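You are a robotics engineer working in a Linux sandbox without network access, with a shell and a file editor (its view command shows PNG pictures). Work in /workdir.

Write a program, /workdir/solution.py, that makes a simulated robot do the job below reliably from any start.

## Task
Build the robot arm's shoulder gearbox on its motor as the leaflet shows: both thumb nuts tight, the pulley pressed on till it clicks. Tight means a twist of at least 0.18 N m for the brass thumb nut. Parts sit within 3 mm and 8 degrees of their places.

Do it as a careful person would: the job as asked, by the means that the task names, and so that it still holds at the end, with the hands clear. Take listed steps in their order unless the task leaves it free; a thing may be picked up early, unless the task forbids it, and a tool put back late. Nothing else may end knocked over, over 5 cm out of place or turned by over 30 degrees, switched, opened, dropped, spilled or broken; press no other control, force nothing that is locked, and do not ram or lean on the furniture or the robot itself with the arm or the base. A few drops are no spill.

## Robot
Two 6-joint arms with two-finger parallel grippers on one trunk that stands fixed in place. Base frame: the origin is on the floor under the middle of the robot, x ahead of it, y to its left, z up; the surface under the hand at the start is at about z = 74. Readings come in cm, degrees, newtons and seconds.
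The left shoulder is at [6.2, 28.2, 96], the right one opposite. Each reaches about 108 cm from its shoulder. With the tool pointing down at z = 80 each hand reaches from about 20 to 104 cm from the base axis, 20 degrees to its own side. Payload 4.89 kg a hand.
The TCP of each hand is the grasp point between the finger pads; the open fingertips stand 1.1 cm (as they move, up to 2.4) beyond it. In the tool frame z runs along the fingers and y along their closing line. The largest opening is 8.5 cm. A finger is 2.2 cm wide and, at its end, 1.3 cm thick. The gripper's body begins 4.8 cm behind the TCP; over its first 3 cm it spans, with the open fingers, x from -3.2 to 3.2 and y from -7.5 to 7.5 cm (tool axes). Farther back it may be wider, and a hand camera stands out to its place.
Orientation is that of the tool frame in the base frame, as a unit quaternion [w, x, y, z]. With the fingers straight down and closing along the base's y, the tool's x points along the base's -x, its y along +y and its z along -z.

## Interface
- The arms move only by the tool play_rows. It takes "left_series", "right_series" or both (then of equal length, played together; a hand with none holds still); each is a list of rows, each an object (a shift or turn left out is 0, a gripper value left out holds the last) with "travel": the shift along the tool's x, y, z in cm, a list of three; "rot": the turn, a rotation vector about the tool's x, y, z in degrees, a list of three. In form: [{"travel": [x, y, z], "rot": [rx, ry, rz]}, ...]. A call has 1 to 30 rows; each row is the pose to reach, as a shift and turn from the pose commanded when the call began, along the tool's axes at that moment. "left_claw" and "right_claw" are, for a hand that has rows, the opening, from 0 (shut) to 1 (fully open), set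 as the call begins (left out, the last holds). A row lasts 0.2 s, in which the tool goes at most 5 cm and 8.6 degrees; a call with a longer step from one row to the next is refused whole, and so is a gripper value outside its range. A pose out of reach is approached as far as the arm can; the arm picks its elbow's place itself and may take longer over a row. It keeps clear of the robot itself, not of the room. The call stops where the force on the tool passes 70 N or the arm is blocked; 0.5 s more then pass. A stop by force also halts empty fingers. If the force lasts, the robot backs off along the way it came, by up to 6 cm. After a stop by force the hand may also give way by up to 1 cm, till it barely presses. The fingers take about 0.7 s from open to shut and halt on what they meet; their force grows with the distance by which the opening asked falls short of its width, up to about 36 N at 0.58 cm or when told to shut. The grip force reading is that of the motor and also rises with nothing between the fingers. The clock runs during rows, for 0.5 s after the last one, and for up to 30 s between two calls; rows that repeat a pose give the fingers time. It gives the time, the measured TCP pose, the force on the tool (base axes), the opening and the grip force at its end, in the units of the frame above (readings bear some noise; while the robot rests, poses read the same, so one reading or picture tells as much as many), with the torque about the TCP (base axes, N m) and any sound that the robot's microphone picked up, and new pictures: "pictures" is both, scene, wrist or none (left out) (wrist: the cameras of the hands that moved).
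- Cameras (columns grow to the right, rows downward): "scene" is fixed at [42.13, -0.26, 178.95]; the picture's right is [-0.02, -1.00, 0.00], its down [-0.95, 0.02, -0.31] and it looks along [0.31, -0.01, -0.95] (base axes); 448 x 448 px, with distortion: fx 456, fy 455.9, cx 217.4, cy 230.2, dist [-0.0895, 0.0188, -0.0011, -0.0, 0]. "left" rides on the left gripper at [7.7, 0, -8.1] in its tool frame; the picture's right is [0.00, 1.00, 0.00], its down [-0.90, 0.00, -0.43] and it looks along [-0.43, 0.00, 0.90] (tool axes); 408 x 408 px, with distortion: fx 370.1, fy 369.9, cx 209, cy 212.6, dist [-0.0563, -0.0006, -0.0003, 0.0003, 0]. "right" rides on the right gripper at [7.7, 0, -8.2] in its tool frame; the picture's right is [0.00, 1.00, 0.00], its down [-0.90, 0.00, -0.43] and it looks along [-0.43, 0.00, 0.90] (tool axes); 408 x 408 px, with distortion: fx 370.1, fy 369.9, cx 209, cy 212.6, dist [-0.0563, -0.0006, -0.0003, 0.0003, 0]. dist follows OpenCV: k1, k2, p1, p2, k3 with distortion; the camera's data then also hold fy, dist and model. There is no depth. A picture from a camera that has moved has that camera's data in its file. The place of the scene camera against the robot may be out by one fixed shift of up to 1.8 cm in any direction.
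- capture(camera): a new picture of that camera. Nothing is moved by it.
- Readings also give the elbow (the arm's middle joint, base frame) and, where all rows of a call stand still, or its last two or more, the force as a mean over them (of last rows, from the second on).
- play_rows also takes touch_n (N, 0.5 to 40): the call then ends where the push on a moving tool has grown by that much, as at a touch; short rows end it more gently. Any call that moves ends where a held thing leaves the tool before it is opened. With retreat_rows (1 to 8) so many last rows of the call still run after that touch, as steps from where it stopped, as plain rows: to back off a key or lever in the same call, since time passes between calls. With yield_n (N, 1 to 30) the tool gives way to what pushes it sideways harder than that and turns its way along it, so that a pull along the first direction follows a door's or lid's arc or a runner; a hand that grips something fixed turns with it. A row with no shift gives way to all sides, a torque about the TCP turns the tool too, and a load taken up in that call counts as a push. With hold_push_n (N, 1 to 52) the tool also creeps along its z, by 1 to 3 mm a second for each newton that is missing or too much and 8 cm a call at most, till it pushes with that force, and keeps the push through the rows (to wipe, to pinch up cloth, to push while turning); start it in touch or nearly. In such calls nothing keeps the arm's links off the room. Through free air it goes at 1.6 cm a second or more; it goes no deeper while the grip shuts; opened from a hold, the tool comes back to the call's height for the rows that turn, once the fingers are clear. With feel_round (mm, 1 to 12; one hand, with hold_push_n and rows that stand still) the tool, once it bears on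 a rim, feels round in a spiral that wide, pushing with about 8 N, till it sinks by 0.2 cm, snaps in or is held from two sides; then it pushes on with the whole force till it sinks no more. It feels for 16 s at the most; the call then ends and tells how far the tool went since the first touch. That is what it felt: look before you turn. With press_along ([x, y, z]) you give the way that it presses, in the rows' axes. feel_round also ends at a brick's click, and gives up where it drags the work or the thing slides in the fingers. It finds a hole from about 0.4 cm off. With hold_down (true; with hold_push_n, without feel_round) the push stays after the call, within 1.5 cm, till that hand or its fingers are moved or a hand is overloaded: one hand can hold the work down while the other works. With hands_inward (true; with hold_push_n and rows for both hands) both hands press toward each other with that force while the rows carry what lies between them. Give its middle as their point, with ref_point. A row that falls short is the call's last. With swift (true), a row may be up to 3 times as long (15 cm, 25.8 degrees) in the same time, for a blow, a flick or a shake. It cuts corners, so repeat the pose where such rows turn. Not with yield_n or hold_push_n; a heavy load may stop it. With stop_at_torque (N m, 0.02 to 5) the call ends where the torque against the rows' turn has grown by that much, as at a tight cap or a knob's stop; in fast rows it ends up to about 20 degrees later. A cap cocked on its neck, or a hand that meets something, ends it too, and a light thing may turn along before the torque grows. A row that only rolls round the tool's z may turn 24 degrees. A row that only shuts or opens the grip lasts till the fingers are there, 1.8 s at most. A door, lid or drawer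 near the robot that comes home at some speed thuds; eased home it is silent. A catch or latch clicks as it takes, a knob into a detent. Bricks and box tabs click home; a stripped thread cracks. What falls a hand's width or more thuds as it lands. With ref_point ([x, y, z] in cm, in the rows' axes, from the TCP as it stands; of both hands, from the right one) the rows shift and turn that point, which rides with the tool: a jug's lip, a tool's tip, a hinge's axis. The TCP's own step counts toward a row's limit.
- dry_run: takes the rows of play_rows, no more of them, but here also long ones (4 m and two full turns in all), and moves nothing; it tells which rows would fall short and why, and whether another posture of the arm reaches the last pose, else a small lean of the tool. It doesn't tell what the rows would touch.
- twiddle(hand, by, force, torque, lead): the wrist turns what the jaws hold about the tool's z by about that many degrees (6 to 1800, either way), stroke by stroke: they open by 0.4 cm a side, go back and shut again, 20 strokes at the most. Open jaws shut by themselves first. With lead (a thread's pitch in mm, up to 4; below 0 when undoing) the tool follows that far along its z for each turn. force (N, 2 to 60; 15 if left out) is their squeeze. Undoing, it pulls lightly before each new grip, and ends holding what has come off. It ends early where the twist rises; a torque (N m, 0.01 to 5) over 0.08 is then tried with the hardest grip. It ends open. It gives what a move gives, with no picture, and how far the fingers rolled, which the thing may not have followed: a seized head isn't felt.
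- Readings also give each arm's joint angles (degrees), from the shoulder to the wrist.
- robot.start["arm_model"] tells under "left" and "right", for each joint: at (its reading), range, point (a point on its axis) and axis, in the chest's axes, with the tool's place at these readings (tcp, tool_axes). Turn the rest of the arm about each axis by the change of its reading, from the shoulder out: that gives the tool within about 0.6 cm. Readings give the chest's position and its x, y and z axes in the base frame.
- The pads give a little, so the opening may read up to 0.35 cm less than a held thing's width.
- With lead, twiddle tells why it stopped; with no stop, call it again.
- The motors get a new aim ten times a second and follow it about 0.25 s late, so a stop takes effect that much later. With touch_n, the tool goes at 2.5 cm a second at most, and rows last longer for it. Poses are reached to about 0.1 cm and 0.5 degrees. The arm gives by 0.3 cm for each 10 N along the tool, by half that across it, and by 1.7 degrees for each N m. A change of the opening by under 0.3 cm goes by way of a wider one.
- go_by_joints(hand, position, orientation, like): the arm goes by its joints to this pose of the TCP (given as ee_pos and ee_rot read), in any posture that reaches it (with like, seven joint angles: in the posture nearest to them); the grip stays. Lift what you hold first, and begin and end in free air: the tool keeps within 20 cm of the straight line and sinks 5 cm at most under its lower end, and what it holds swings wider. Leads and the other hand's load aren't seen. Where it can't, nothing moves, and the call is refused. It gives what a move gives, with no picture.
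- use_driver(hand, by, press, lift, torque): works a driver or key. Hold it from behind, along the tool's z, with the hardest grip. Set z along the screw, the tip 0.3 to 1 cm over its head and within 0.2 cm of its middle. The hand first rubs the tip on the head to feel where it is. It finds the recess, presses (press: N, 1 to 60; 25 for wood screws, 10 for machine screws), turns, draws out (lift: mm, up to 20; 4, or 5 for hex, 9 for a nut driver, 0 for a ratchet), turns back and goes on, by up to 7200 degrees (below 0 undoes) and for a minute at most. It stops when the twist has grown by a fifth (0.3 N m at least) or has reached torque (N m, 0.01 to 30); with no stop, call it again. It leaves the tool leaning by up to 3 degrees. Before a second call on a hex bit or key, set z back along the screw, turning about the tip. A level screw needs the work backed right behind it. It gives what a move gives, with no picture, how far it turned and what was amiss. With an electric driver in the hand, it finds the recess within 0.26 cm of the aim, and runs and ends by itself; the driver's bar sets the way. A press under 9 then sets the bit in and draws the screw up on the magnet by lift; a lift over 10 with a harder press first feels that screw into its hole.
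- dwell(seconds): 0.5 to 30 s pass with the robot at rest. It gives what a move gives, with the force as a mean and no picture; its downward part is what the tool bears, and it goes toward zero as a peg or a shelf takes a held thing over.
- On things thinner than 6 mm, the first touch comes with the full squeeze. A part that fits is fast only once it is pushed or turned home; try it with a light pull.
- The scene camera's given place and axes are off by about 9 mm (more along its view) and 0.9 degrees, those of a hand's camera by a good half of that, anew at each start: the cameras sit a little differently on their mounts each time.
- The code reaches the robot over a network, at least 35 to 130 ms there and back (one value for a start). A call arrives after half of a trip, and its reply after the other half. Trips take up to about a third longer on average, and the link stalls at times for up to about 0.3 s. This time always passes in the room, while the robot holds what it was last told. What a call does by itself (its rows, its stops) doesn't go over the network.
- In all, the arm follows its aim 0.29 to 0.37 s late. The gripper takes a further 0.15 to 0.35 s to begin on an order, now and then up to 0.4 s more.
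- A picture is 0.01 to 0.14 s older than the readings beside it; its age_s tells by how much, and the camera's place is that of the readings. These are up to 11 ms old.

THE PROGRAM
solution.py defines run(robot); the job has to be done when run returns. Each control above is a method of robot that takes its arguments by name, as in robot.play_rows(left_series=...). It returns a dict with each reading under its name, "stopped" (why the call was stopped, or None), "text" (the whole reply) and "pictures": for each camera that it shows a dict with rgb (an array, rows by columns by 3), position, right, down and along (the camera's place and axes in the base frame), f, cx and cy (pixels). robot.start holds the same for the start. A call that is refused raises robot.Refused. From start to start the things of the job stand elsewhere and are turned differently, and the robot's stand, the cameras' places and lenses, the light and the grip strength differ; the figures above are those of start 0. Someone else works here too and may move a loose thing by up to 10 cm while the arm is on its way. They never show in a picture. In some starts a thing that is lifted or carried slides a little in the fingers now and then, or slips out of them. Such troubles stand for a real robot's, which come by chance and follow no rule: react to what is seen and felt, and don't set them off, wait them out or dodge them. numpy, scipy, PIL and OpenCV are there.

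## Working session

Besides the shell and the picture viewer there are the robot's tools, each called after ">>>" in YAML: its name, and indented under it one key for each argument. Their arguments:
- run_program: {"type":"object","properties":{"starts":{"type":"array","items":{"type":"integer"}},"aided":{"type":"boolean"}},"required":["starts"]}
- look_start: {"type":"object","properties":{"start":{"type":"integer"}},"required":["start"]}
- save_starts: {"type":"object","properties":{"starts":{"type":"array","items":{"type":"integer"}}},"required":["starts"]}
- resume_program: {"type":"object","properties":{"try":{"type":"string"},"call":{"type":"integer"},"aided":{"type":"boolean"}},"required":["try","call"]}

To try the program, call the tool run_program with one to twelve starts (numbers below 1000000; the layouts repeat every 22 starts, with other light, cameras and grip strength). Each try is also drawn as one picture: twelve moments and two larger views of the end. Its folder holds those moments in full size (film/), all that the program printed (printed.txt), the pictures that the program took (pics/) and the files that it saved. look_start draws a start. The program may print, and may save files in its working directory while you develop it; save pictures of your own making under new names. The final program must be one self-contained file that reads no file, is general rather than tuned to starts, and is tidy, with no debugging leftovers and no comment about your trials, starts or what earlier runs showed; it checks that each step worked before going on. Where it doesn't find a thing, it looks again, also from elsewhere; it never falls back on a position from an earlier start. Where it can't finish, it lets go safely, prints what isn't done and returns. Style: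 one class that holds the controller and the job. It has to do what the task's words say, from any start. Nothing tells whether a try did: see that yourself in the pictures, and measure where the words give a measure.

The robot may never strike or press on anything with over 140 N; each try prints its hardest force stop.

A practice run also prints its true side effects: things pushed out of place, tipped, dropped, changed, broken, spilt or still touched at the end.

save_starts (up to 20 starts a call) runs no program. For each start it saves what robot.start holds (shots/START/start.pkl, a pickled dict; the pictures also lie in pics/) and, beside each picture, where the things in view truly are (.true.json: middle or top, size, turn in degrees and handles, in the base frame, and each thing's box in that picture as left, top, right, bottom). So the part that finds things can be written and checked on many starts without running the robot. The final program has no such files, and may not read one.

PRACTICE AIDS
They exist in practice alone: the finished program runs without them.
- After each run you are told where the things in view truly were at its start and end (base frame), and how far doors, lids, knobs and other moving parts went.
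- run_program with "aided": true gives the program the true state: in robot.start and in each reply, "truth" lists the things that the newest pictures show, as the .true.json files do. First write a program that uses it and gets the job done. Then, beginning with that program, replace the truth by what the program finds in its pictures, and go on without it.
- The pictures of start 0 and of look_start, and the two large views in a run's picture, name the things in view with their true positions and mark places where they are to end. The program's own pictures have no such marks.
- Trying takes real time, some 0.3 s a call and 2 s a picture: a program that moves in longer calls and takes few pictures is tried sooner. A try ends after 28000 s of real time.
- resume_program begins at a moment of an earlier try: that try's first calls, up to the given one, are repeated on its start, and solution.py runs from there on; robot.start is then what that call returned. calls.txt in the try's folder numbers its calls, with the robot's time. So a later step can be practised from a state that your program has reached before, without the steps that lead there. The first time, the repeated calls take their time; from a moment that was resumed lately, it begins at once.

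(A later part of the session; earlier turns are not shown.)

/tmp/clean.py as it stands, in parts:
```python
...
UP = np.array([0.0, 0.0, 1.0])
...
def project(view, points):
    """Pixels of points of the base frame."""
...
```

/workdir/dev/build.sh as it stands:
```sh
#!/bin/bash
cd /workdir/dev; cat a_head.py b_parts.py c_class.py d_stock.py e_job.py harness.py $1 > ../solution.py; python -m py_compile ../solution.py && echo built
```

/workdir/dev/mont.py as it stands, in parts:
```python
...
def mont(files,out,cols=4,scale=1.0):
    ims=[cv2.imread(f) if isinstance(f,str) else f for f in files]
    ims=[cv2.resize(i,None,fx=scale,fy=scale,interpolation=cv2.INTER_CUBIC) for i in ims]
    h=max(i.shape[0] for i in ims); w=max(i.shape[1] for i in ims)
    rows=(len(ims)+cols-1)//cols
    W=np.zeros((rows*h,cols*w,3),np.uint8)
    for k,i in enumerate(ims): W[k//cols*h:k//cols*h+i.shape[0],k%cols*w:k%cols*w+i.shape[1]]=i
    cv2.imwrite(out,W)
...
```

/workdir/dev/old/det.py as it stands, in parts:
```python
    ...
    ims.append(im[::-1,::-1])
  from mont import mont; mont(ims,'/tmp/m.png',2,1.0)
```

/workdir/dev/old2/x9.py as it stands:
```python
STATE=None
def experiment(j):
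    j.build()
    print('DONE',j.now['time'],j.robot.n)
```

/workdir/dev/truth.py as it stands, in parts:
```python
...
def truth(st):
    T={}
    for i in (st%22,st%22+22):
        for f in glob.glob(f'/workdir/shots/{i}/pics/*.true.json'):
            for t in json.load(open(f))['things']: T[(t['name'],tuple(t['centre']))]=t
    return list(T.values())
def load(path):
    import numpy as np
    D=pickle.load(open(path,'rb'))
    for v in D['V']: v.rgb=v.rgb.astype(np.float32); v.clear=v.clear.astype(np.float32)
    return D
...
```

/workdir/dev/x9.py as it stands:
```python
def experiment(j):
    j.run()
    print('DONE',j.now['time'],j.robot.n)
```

>>> run_program:
  starts: [300,301,302,303,304,305,306,307,308,309,310,311]

```text
start 300: the program ran to its end; ended at 1408 s after 634 calls; force stops 0; side effects: none; picture: runs/046_start300/film.png
truly, at the start (base frame, cm): steel bearing middle [92.8, 27.9, 74.6], turned -59.0 degrees; steel bearing middle [101.9, -9.7, 74.6], turned -158.0 degrees; orange lobed disc middle [72.5, -13.1, 74.6], turned 96.0 degrees; steel ring pin middle [97.6, -10.1, 75.7], turned -89.0 degrees; steel ring pin middle [86.4, -28.7, 75.7], turned -154.0 degrees; steel ring pin middle [72.5, -4.2, 75.7], turned 38.0 degrees; steel ring pin middle [77.9, -11.5, 75.7], turned -108.0 degrees; steel ring pin middle [72.8, -0.5, 75.7], turned -26.0 degrees; steel ring pin middle [89.2, -35.1, 75.7], turned -23.0 degrees; steel ring pin middle [89.8, -19.9, 75.7], turned 73.0 degrees; teal output rotor middle [72.1, 15.2, 76.8], turned 102.0 degrees; white gearbox cover middle [84.0, 13.5, 74.8], turned 60.0 degrees; brass thumb nut middle [72.6, -38.3, 74.7], turned -51.0 degrees; brass thumb nut middle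 [71.2, -32.8, 74.7], turned -96.0 degrees; white timing pulley middle [91.2, -27.3, 74.9], turned 78.0 degrees; shoulder motor middle [86.0, -5.0, 79.3], turned -90.0 degrees
truly, at the end (base frame, cm): teal output rotor middle [86.0, -5.0, 83.5], turned 92.0 degrees; white gearbox cover middle [85.9, -4.9, 83.7], turned 90.0 degrees; brass thumb nut middle [86.0, -10.8, 84.1], turned -52.0 degrees; brass thumb nut middle [86.0, 0.8, 84.1], turned -113.0 degrees; white timing pulley middle [86.0, -5.0, 86.1], turned 90.0 degrees
The gearbox is built: both nuts are tight and the pulley has clicked.

start 301: the program ran to its end; ended at 1444 s after 665 calls; force stops 0; side effects: none; picture: runs/046_start301/film.png
truly, at the start (base frame, cm): steel bearing middle [72.5, -11.2, 74.6], turned 68.0 degrees; steel bearing middle [75.0, 8.2, 74.6], turned -106.0 degrees; orange lobed disc middle [79.0, 32.7, 74.6], turned -64.0 degrees; steel ring pin middle [71.8, -2.5, 75.7], turned -109.0 degrees; steel ring pin middle [70.6, -6.4, 75.7], turned 50.0 degrees; steel ring pin middle [89.5, -10.6, 75.7], turned -177.0 degrees; steel ring pin middle [68.8, -12.2, 75.7], turned -89.0 degrees; steel ring pin middle [99.1, 10.7, 75.7], turned -12.0 degrees; steel ring pin middle [95.0, -16.7, 75.7], turned -36.0 degrees; steel ring pin middle [83.2, -29.0, 75.7], turned 10.0 degrees; teal output rotor middle [74.6, 14.5, 76.8], turned 76.0 degrees; white gearbox cover middle [94.6, 23.3, 74.8], turned -98.0 degrees; brass thumb nut middle [91.8, -26.3, 74.7], turned -166.0 degrees; brass thumb nut middle [89.1, -16.0, 74.7], turned 1.0 degrees; white timing pulley middle [109.3, -16.8, 74.9], turned -45.0 degrees; shoulder motor middle [86.0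, 5.0, 79.3], turned -90.0 degrees
truly, at the end (base frame, cm): steel ring pin middle [82.9, 5.7, 81.1], turned -127.0 degrees; steel ring pin middle [83.5, 3.0, 81.1], turned -81.0 degrees; white gearbox cover middle [86.0, 5.0, 83.7], turned -91.0 degrees; brass thumb nut middle [86.0, -0.8, 84.1], turned 179.0 degrees; brass thumb nut middle [86.0, 10.8, 84.1], turned 13.0 degrees; white timing pulley middle [86.0, 5.0, 86.1], turned 90.0 degrees
Trouble: the fingers missed the nut.
The gearbox is built: both nuts are tight and the pulley has clicked.

start 302: the program ran to its end; ended at 1413 s after 621 calls; force stops 0; side effects: none; picture: runs/046_start302/film.png
truly, at the start (base frame, cm): steel bearing middle [90.3, 22.2, 74.6], turned 147.0 degrees; steel bearing middle [81.0, 25.1, 74.6], turned -88.0 degrees; orange lobed disc middle [71.8, 7.2, 74.6], turned -169.0 degrees; steel ring pin middle [86.5, -6.8, 75.7], turned -136.0 degrees; steel ring pin middle [98.0, -14.2, 75.7], turned -39.0 degrees; steel ring pin middle [78.9, 18.6, 75.7], turned -132.0 degrees; steel ring pin middle [70.8, -14.3, 75.7], turned 35.0 degrees; steel ring pin middle [93.4, -10.2, 75.7], turned 110.0 degrees; steel ring pin middle [70.6, -2.1, 75.7], turned 4.0 degrees; steel ring pin middle [90.2, -6.9, 75.7], turned -56.0 degrees; teal output rotor middle [78.7, 34.5, 76.8], turned -163.0 degrees; white gearbox cover middle [91.5, 35.7, 74.8], turned 161.0 degrees; brass thumb nut middle [77.5, -31.3, 74.7], turned -9.0 degrees; brass thumb nut middle [98.5, 5.6, 74.7], turned -172.0 degrees; white timing pulley middle [89.2, -17.5, 74.9], turned -3.0 degrees; shoulder motor middle [86.0, 5.0, 79.3], turned -90.0 degrees
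truly, at the end (base frame, cm): steel ring pin middle [82.9, 5.7, 81.1], turned -55.0 degrees; white gearbox cover middle [86.0, 5.0, 83.7], turned 90.0 degrees; brass thumb nut middle [85.9, -0.8, 84.1], turned -30.0 degrees; brass thumb nut middle [86.0, 10.8, 84.1], turned -164.0 degrees; white timing pulley middle [86.0, 5.0, 86.1], turned 30.0 degrees
The gearbox is built: both nuts are tight and the pulley has clicked.

start 303: the program ran to its end; ended at 1474 s after 692 calls; force stops 0; side effects: none; picture: runs/046_start303/film.png
truly, at the start (base frame, cm): steel bearing middle [68.0, 26.8, 74.6], turned -106.0 degrees; steel bearing middle [72.8, 2.3, 74.6], turned 1.0 degrees; orange lobed disc middle [68.8, 38.9, 74.6], turned -159.0 degrees; steel ring pin middle [96.2, 4.9, 75.7], turned 156.0 degrees; steel ring pin middle [90.4, 9.8, 75.7], turned 161.0 degrees; steel ring pin middle [66.7, 4.9, 75.7], turned -123.0 degrees; steel ring pin middle [69.5, 0.6, 75.7], turned -20.0 degrees; steel ring pin middle [69.4, 22.5, 75.7], turned -139.0 degrees; steel ring pin middle [94.5, -9.1, 75.7], turned -83.0 degrees; steel ring pin middle [90.6, -21.5, 75.7], turned -31.0 degrees; teal output rotor middle [72.8, 47.0, 76.8], turned 123.0 degrees; white gearbox cover middle [80.8, 30.0, 74.8], turned 97.0 degrees; brass thumb nut middle [66.2, -15.0, 74.7], turned -39.0 degrees; brass thumb nut middle [96.2, 20.2, 74.7], turned 66.0 degrees; white timing pulley middle [75.5, -26.4, 74.9], turned 166.0 degrees; shoulder motor middle [81.0, 10.0, 79.3], turned -90.0 degrees
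truly, at the end (base frame, cm): steel ring pin middle [77.9, 10.7, 81.1], turned -1.0 degrees; white gearbox cover middle [81.0, 10.0, 83.7], turned 90.0 degrees; brass thumb nut middle [81.0, 4.2, 84.1], turned -34.0 degrees; brass thumb nut middle [81.0, 15.8, 84.1], turned 41.0 degrees; white timing pulley middle [81.0, 10.0, 86.1], turned -150.0 degrees
Trouble: the pin slipped out of the fingers.
Trouble: the fingers missed the cover.
The gearbox is built: both nuts are tight and the pulley has clicked.

start 304: the program ran to its end; ended at 1257 s after 576 calls; force stops 0; side effects: none; picture: runs/046_start304/film.png
truly, at the start (base frame, cm): steel bearing middle [82.8, -11.0, 74.6], turned 77.0 degrees; steel bearing middle [70.2, 14.5, 74.6], turned -158.0 degrees; orange lobed disc middle [78.7, 15.0, 74.6], turned 25.0 degrees; steel ring pin middle [93.5, -8.9, 75.7], turned -176.0 degrees; steel ring pin middle [68.5, 0.0, 75.7], turned -82.0 degrees; steel ring pin middle [92.6, -16.1, 75.7], turned 6.0 degrees; steel ring pin middle [84.3, -18.7, 75.7], turned 100.0 degrees; steel ring pin middle [65.9, -18.4, 75.7], turned 40.0 degrees; steel ring pin middle [64.0, -12.6, 75.7], turned 41.0 degrees; steel ring pin middle [66.2, 8.6, 75.7], turned -39.0 degrees; teal output rotor middle [64.8, 14.2, 76.8], turned -90.0 degrees; white gearbox cover middle [79.2, 29.5, 74.8], turned -19.0 degrees; brass thumb nut middle [67.1, -5.0, 74.7], turned -60.0 degrees; brass thumb nut middle [67.1, -24.0, 74.7], turned 62.0 degrees; white timing pulley middle [95.1, -25.1, 74.9], turned 158.0 degrees; shoulder motor middle [81.0, 0.0, 79.3], turned -90.0 degrees
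truly, at the end (base frame, cm): teal output rotor middle [81.0, 0.0, 83.5], turned -89.0 degrees; white gearbox cover middle [81.0, -0.1, 83.7], turned -90.0 degrees; brass thumb nut middle [81.0, 5.8, 84.1], turned -72.0 degrees; brass thumb nut middle [81.0, -5.8, 84.1], turned 40.0 degrees; white timing pulley middle [81.0, 0.0, 86.1], turned 150.0 degrees
Trouble: the fingers missed the nut.
The gearbox is built: both nuts are tight and the pulley has clicked.

start 305: the program ran to its end; ended at 1379 s after 651 calls; force stops 0; side effects: none; picture: runs/046_start305/film.png
truly, at the start (base frame, cm): steel bearing middle [81.2, 26.8, 74.6], turned 161.0 degrees; steel bearing middle [93.7, 43.8, 74.6], turned 65.0 degrees; orange lobed disc middle [84.2, 32.2, 74.6], turned -90.0 degrees; steel ring pin middle [77.4, 12.7, 75.7], turned -154.0 degrees; steel ring pin middle [95.1, 11.0, 75.7], turned 11.0 degrees; steel ring pin middle [96.2, -0.1, 75.7], turned 143.0 degrees; steel ring pin middle [75.2, 3.5, 75.7], turned -65.0 degrees; steel ring pin middle [96.1, 15.5, 75.7], turned 138.0 degrees; steel ring pin middle [71.6, 20.1, 75.7], turned 53.0 degrees; steel ring pin middle [85.7, -18.3, 75.7], turned 11.0 degrees; teal output rotor middle [87.5, 41.7, 76.8], turned 33.0 degrees; white gearbox cover middle [95.3, 28.4, 74.8], turned -104.0 degrees; brass thumb nut middle [88.5, -10.9, 74.7], turned 46.0 degrees; brass thumb nut middle [101.0, 8.6, 74.7], turned -34.0 degrees; white timing pulley middle [93.0, -16.9, 74.9], turned 103.0 degrees; shoulder motor middle [86.0, 10.0, 79.3], turned -90.0 degrees
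truly, at the end (base frame, cm): steel ring pin middle [83.5, 8.0, 81.1], turned 128.0 degrees; steel ring pin middle [82.9, 10.7, 81.1], turned 76.0 degrees; white gearbox cover middle [86.0, 10.0, 83.7], turned -90.0 degrees; brass thumb nut middle [86.0, 4.2, 84.1], turned 59.0 degrees; brass thumb nut middle [86.0, 15.8, 84.1], turned -25.0 degrees; white timing pulley middle [86.0, 10.0, 86.1], turned 150.0 degrees
The gearbox is built: both nuts are tight and the pulley has clicked.

start 306: the program ran to its end; ended at 1387 s after 652 calls; force stops 0; side effects: none; picture: runs/046_start306/film.png
truly, at the start (base frame, cm): steel bearing middle [86.9, 29.7, 74.6], turned 4.0 degrees; steel bearing middle [81.0, 22.8, 74.6], turned 106.0 degrees; orange lobed disc middle [74.5, 30.5, 74.6], turned 176.0 degrees; steel ring pin middle [70.0, 4.5, 75.7], turned -93.0 degrees; steel ring pin middle [92.4, -1.3, 75.7], turned -119.0 degrees; steel ring pin middle [79.0, -25.1, 75.7], turned 101.0 degrees; steel ring pin middle [96.8, -13.4, 75.7], turned 125.0 degrees; steel ring pin middle [83.4, -12.2, 75.7], turned -108.0 degrees; steel ring pin middle [85.6, -15.4, 75.7], turned 51.0 degrees; steel ring pin middle [70.1, -4.1, 75.7], turned -9.0 degrees; teal output rotor middle [86.8, 23.7, 76.8], turned 164.0 degrees; white gearbox cover middle [88.0, 44.8, 74.8], turned -105.0 degrees; brass thumb nut middle [71.5, 17.1, 74.7], turned 100.0 degrees; brass thumb nut middle [91.7, -8.8, 74.7], turned -86.0 degrees; white timing pulley middle [94.5, -22.4, 74.9], turned 13.0 degrees; shoulder motor middle [86.0, 10.0, 79.3], turned -90.0 degrees
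truly, at the end (base frame, cm): steel ring pin middle [82.9, 10.7, 81.1], turned 166.0 degrees; white gearbox cover middle [86.0, 10.1, 83.7], turned -90.0 degrees; brass thumb nut middle [86.0, 4.2, 84.1], turned 85.0 degrees; brass thumb nut middle [86.0, 15.8, 84.1], turned -92.0 degrees; white timing pulley middle [86.0, 10.0, 86.1], turned 30.0 degrees
The gearbox is built: both nuts are tight and the pulley has clicked.

start 307: the program ran to its end; ended at 1237 s after 557 calls; force stops 0; side effects: none; picture: runs/046_start307/film.png
truly, at the start (base frame, cm): steel bearing middle [91.1, 29.3, 74.6], turned -11.0 degrees; steel bearing middle [66.8, 17.7, 74.6], turned 50.0 degrees; orange lobed disc middle [78.1, 15.1, 74.6], turned -142.0 degrees; steel ring pin middle [95.0, -37.2, 75.7], turned 87.0 degrees; steel ring pin middle [87.7, -27.5, 75.7], turned 92.0 degrees; steel ring pin middle [81.2, -28.5, 75.7], turned -167.0 degrees; steel ring pin middle [68.3, -33.5, 75.7], turned -27.0 degrees; steel ring pin middle [91.2, -18.1, 75.7], turned 26.0 degrees; steel ring pin middle [70.8, -8.0, 75.7], turned 85.0 degrees; steel ring pin middle [80.9, -18.3, 75.7], turned -21.0 degrees; teal output rotor middle [96.5, 2.7, 76.8], turned -119.0 degrees; white gearbox cover middle [92.9, 14.6, 74.8], turned -88.0 degrees; brass thumb nut middle [94.6, -4.8, 74.7], turned 156.0 degrees; brass thumb nut middle [86.0, -17.8, 74.7], turned 157.0 degrees; white timing pulley middle [68.0, -13.0, 74.9], turned -170.0 degrees
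truly, at the end (base frame, cm): steel bearing middle [81.0, -5.0, 84.4], turned -34.0 degrees; steel ring pin middle [77.9, -4.3, 81.1], turned 2.0 degrees; teal output rotor middle [81.0, -5.0, 83.5], turned -151.0 degrees; white gearbox cover middle [81.0, -5.0, 83.7], turned -90.0 degrees; brass thumb nut middle [81.0, 0.8, 84.1], turned 129.0 degrees; brass thumb nut middle [81.0, -10.8, 84.1], turned 131.0 degrees; white timing pulley middle [81.0, -5.0, 86.1], turned -150.0 degrees
The gearbox is built: both nuts are tight and the pulley has clicked.

start 308: the program ran to its end; ended at 1284 s after 559 calls; force stops 0; side effects: none; picture: runs/046_start308/film.png
truly, at the start (base frame, cm): steel bearing middle [95.7, 7.8, 74.6], turned 27.0 degrees; steel bearing middle [71.4, 14.0, 74.6], turned -114.0 degrees; orange lobed disc middle [84.0, -4.2, 74.6], turned 109.0 degrees; steel ring pin middle [72.8, 19.0, 75.7], turned -64.0 degrees; steel ring pin middle [84.5, -14.3, 75.7], turned 155.0 degrees; steel ring pin middle [82.1, 24.3, 75.7], turned 122.0 degrees; steel ring pin middle [89.9, 9.6, 75.7], turned 145.0 degrees; steel ring pin middle [88.6, 23.8, 75.7], turned 51.0 degrees; steel ring pin middle [66.1, -14.5, 75.7], turned -22.0 degrees; steel ring pin middle [65.7, 11.6, 75.7], turned -71.0 degrees; teal output rotor middle [76.8, 45.8, 76.8], turned 6.0 degrees; white gearbox cover middle [97.1, 36.3, 74.8], turned 15.0 degrees; brass thumb nut middle [64.9, -20.8, 74.7], turned 109.0 degrees; brass thumb nut middle [68.7, 6.2, 74.7], turned -94.0 degrees; white timing pulley middle [93.4, -11.1, 74.9], turned -168.0 degrees; shoulder motor middle [81.0, 10.0, 79.3], turned -90.0 degrees
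truly, at the end (base frame, cm): steel ring pin middle [77.9, 10.7, 81.1], turned 175.0 degrees; white gearbox cover middle [81.0, 10.1, 83.7], turned 90.0 degrees; brass thumb nut middle [81.0, 15.8, 84.1], turned 128.0 degrees; brass thumb nut middle [81.0, 4.2, 84.1], turned -105.0 degrees; white timing pulley middle [81.0, 10.0, 86.1], turned -151.0 degrees
The gearbox is built: both nuts are tight and the pulley has clicked.

start 309: the program ran to its end; ended at 1724 s after 810 calls; force stops 0; side effects: none; picture: runs/046_start309/film.png
truly, at the start (base frame, cm): steel bearing middle [90.7, 24.0, 74.6], turned -66.0 degrees; steel bearing middle [66.4, -6.9, 74.6], turned -164.0 degrees; orange lobed disc middle [95.0, 13.7, 74.6], turned -56.0 degrees; steel ring pin middle [93.0, -15.7, 75.7], turned -38.0 degrees; steel ring pin middle [89.8, -20.8, 75.7], turned 92.0 degrees; steel ring pin middle [78.4, -34.3, 75.7], turned 5.0 degrees; steel ring pin middle [81.2, -12.1, 75.7], turned 175.0 degrees; steel ring pin middle [98.0, 0.1, 75.7], turned -87.0 degrees; steel ring pin middle [85.6, -13.7, 75.7], turned -79.0 degrees; steel ring pin middle [74.1, -31.5, 74.6], turned -2.0 degrees; teal output rotor middle [64.4, 8.5, 76.8], turned 11.0 degrees; white gearbox cover middle [86.3, 35.8, 74.8], turned -6.0 degrees; brass thumb nut middle [69.4, 1.1, 74.7], turned -44.0 degrees; brass thumb nut middle [98.1, -25.8, 74.7], turned -136.0 degrees; white timing pulley middle [93.5, -9.8, 74.9], turned 111.0 degrees; shoulder motor middle [81.0, 0.0, 79.3], turned -90.0 degrees
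truly, at the end (base frame, cm): steel ring pin middle [78.5, -2.0, 81.1], turned -153.0 degrees; teal output rotor middle [81.0, 0.0, 83.5], turned -28.0 degrees; white gearbox cover middle [81.0, 0.0, 83.7], turned -90.0 degrees; brass thumb nut middle [81.0, -5.8, 84.1], turned -87.0 degrees; brass thumb nut middle [81.0, 5.8, 84.1], turned -129.0 degrees; white timing pulley middle [81.0, 0.0, 86.1], turned 90.0 degrees
Trouble: the rotor did not go into its seat.
Trouble: the rotor slipped out of the fingers.
Trouble: the fingers missed the rotor.
The gearbox is built: both nuts are tight and the pulley has clicked.

start 310: the program ran to its end; ended at 1562 s after 722 calls; force stops 0; side effects: none; picture: runs/046_start310/film.png
truly, at the start (base frame, cm): steel bearing middle [93.2, 27.1, 74.6], turned 91.0 degrees; steel bearing middle [73.7, 32.6, 74.6], turned 52.0 degrees; orange lobed disc middle [76.1, 9.5, 74.6], turned 170.0 degrees; steel ring pin middle [88.0, 29.9, 75.7], turned 156.0 degrees; steel ring pin middle [70.3, 11.4, 75.7], turned -68.0 degrees; steel ring pin middle [69.2, -7.4, 75.7], turned 100.0 degrees; steel ring pin middle [84.0, 2.6, 75.7], turned -72.0 degrees; steel ring pin middle [85.1, -15.0, 75.7], turned -87.0 degrees; steel ring pin middle [99.7, 10.9, 75.7], turned -79.0 degrees; steel ring pin middle [69.2, 4.9, 75.7], turned 141.0 degrees; teal output rotor middle [81.8, 37.3, 76.8], turned 145.0 degrees; white gearbox cover middle [95.4, 40.1, 74.8], turned -92.0 degrees; brass thumb nut middle [96.7, -15.2, 74.7], turned -50.0 degrees; brass thumb nut middle [79.6, 28.4, 74.7], turned 60.0 degrees; white timing pulley middle [98.2, 1.7, 74.9], turned -38.0 degrees; shoulder motor middle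 [86.0, 15.0, 79.3], turned -90.0 degrees
truly, at the end (base frame, cm): steel ring pin middle [82.9, 15.7, 81.1], turned -22.0 degrees; white gearbox cover middle [86.0, 15.0, 83.7], turned -90.0 degrees; brass thumb nut middle [86.0, 20.8, 84.1], turned -50.0 degrees; brass thumb nut middle [86.0, 9.2, 84.1], turned 33.0 degrees; white timing pulley middle [86.0, 15.0, 86.1], turned -30.0 degrees
Trouble: the fingers missed the disc.
Trouble: the pin slipped out of the fingers.
The gearbox is built: both nuts are tight and the pulley has clicked.

start 311: the program ran to its end; ended at 1360 s after 619 calls; force stops 0; side effects: none; picture: runs/046_start311/film.png
truly, at the start (base frame, cm): steel bearing middle [84.6, -4.3, 74.6], turned -96.0 degrees; steel bearing middle [88.6, 24.0, 74.6], turned -107.0 degrees; orange lobed disc middle [91.5, 8.7, 74.6], turned 32.0 degrees; steel ring pin middle [62.0, 2.3, 75.7], turned -4.0 degrees; steel ring pin middle [78.6, -10.0, 75.7], turned 71.0 degrees; steel ring pin middle [89.2, -12.3, 75.7], turned -138.0 degrees; steel ring pin middle [69.9, 6.0, 75.7], turned -13.0 degrees; steel ring pin middle [89.8, -5.0, 75.7], turned -78.0 degrees; steel ring pin middle [90.5, 17.8, 75.7], turned 175.0 degrees; steel ring pin middle [68.3, -1.8, 75.7], turned 89.0 degrees; teal output rotor middle [88.0, 29.7, 76.8], turned -73.0 degrees; white gearbox cover middle [72.6, 32.4, 74.8], turned 67.0 degrees; brass thumb nut middle [65.7, 10.5, 74.7], turned -156.0 degrees; brass thumb nut middle [63.7, -21.3, 74.7], turned -31.0 degrees; white timing pulley middle [90.4, -19.8, 74.9], turned -16.0 degrees
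truly, at the end (base frame, cm): steel ring pin middle [77.9, 10.7, 81.1], turned -119.0 degrees; steel ring pin middle [78.5, 8.0, 81.1], turned -138.0 degrees; white gearbox cover middle [81.0, 10.0, 83.7], turned 90.0 degrees; brass thumb nut middle [80.9, 4.2, 84.1], turned -173.0 degrees; brass thumb nut middle [81.0, 15.8, 84.1], turned -16.0 degrees; white timing pulley middle [81.0, 10.0, 86.1], turned 30.0 degrees
Trouble: the fingers missed the pulley.
The gearbox is built: both nuts are tight and the pulley has clicked.
```

```bash
cd /workdir/dev; mkdir -p good4; cp a_head.py b_parts.py c_class.py d_stock.py e_job.py ../solution.py good4/; ls ../runs/046_start309; ls ../runs/046_start309/pics | head -5; ls ../runs/046_start309/pics | wc -l; sed -n '1,5p;395,400p' ../runs/046_start309/calls.txt | cut -c1-300; cat ../runs/046_start309/pics/$(ls ../runs/046_start309/pics | grep json | sed -n 8p)
```

```text
calls.txt
film
film.png
pics
printed.txt
solution.py
000_left.json
000_left.png
000_right.json
000_right.png
000_scene.json
286
1 2.1 s play_rows
2 3.0 s play_rows
3 4.7 s play_rows
4 5.6 s play_rows
5 7.8 s play_rows
395 645.4 s play_rows
396 647.0 s play_rows
397 647.9 s play_rows
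398 648.9 s play_rows
399 649.9 s play_rows
400 651.8 s play_rows
{"position": [74.55, -7.45, 98.67], "right": [-0.7626, 0.6468, 0.0002], "down": [0.5831, 0.6874, 0.4329], "along": [0.2799, 0.3302, -0.9015], "f": 370.1, "cx": 209.0, "cy": 212.6, "fy": 369.9, "dist": [-0.0563, -0.0006, -0.0003, 0.0003, 0], "model": "radial", "age_s": 0.067}
```

View /workdir/runs/046_start309/film.png

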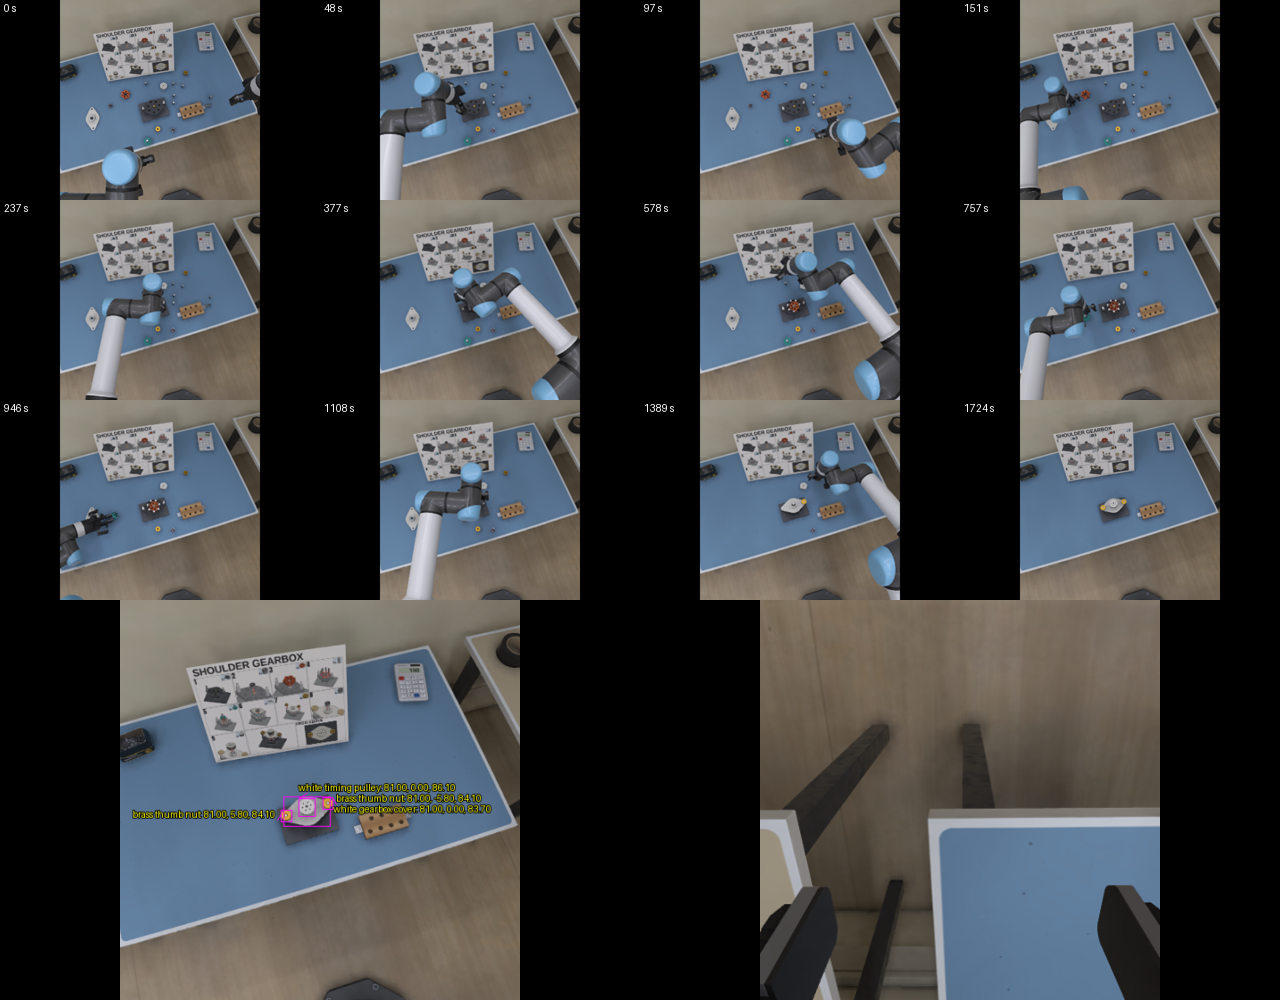

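```bash
cd /workdir/dev; export OMP_NUM_THREADS=1; cat > t44.py <<'EOF'
exec(open('det.py').read())
import json
M={0:(81,10),1:(81,0),2:(86,15),3:(81,10),14:(86,-5),15:(86,5),16:(86,5),17:(81,10),18:(81,0),19:(86,10),20:(86,10),21:(81,-5),12:(81,15),5:(81,0),4:(81,-5),7:(86,10),10:(86,5),11:(81,10)}
def motor(st):
    m=[t for t in truth(st) if 'motor' in t['name']]
    return np.r_[m[0]['centre'][:2] if m else M[st%22],80.4]
rows=[]
for d in sorted(glob.glob(sys.argv[1])):
    st=int(d.split('start')[1]); P=motor(st); C=[]
    for f in sorted(glob.glob(d+'/pics/*.json')):
        J=json.load(open(f))
        if 'scene' in f or 'true' in f or abs(J['position'][2]-100.5)>0.9 or J['along'][2]>-0.87: continue
        v=Record(position=np.array(J['position']),axes=np.array([J[k] for k in ('right','down','along')]).T,dist=J['dist'],focal=np.array([J['f'],J['fy']]),centre=np.array([J['cx'],J['cy']]))
        if abs(np.linalg.norm((v.position-P)[:2])-7.7)>0.9: continue
        im=cv2.imread(f[:-5]+'.png'); x,y=project(v,P+2.5*UP).astype(int)
        c=np.pad(im,((150,150),(150,150),(0,0)))[y+50:y+250,x+50:x+250].copy(); b,g,r=np.moveaxis(c.astype(float),-1,0)
        C.append((c,((g>1.5*r)&(g>0.85*b)).mean(),((r>1.8*b)&(r>1.4*g)).mean(),f))
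    k=max(i for i,c in enumerate(C) if c[1]>0.08 and c[2]>0.005)
    kk=max(i for i,c in enumerate(C[:k]) if c[1]<0.01 and c[2]>0.05)
    for i in (kk,k,-2): 
        c=C[i][0]; cv2.putText(c,str(st),(3,14),0,0.5,(0,255,255),1); rows.append(c)
mont(rows,'/tmp/m.png',6,1.2)
EOF
python t44.py '../runs/046_start*'
```

```text
(no output)
```

View /tmp/m.png

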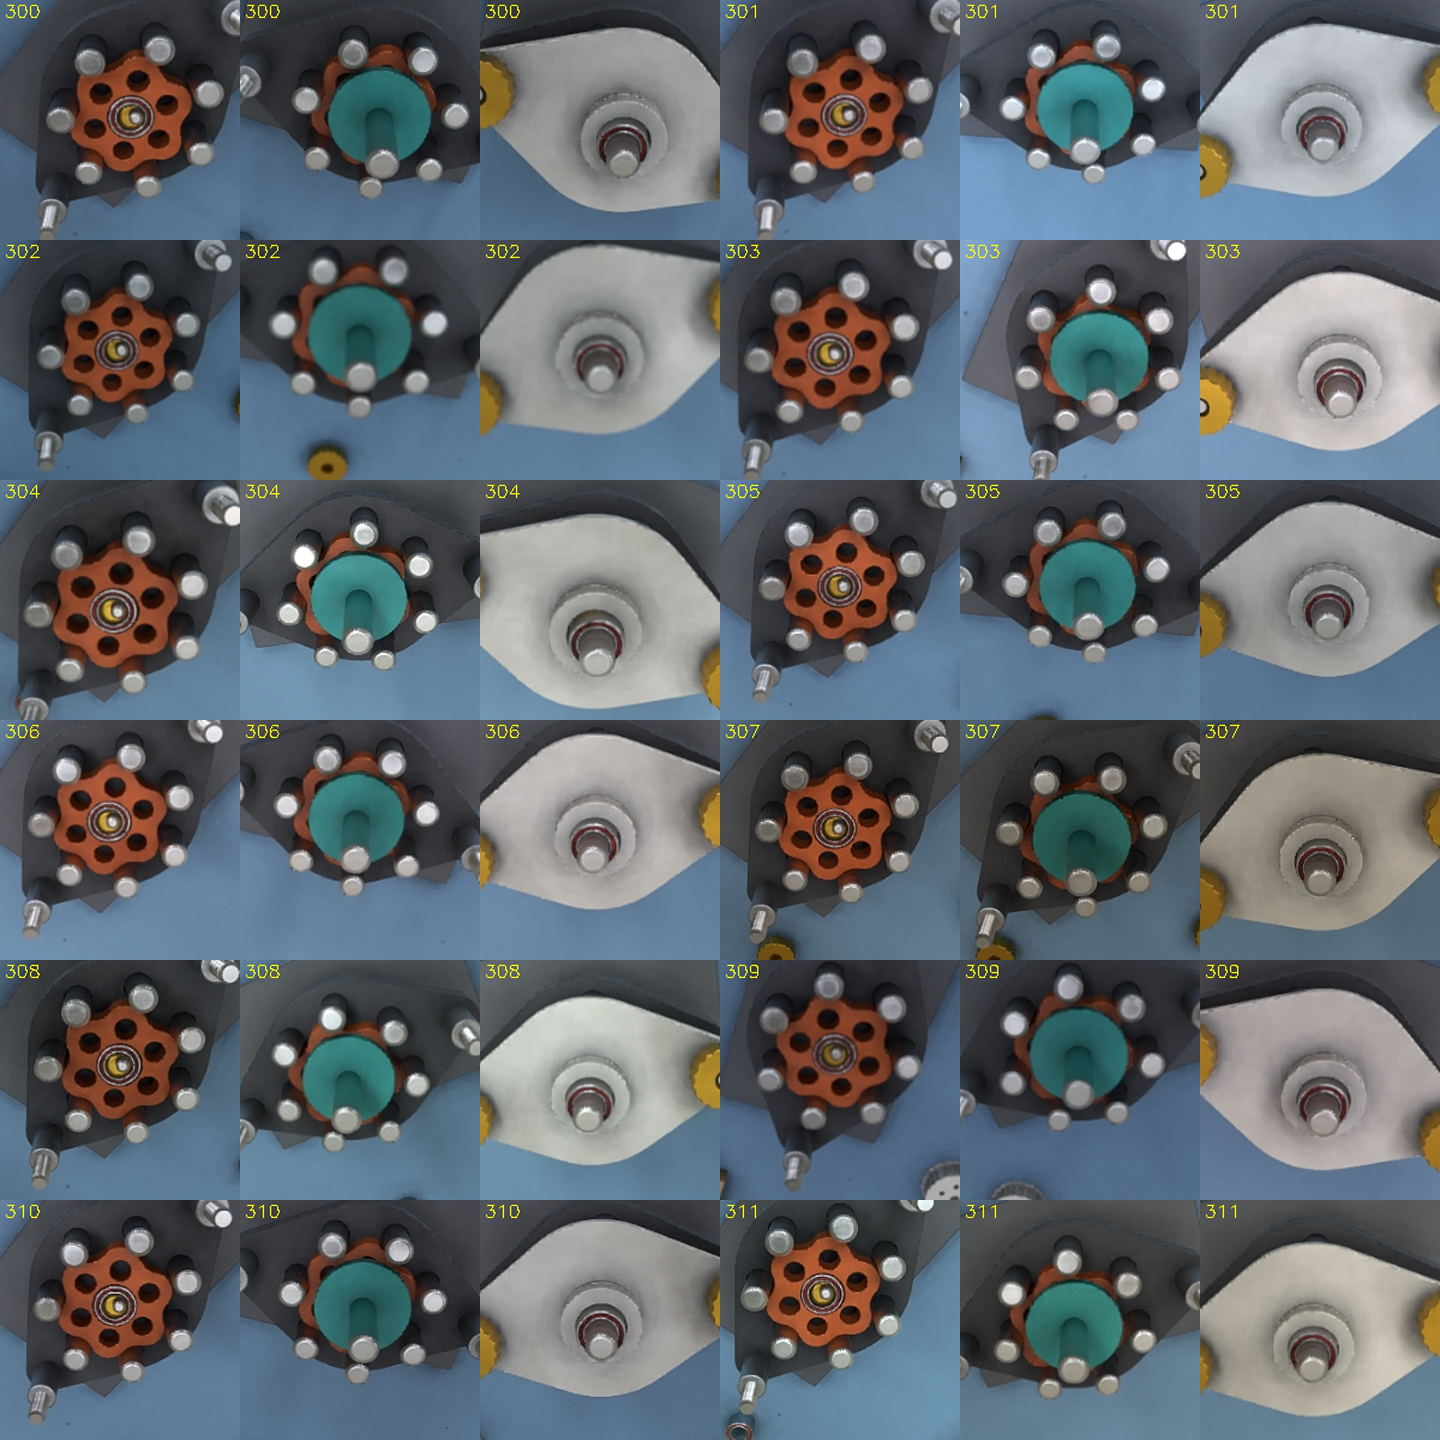

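```bash
cd /workdir/dev; ./build.sh x9.py; df -h /workdir | tail -1; du -sh ../runs
```

```text
built
/dev/vda        252G  7.3G   74G   9% /
5.2G	../runs
```

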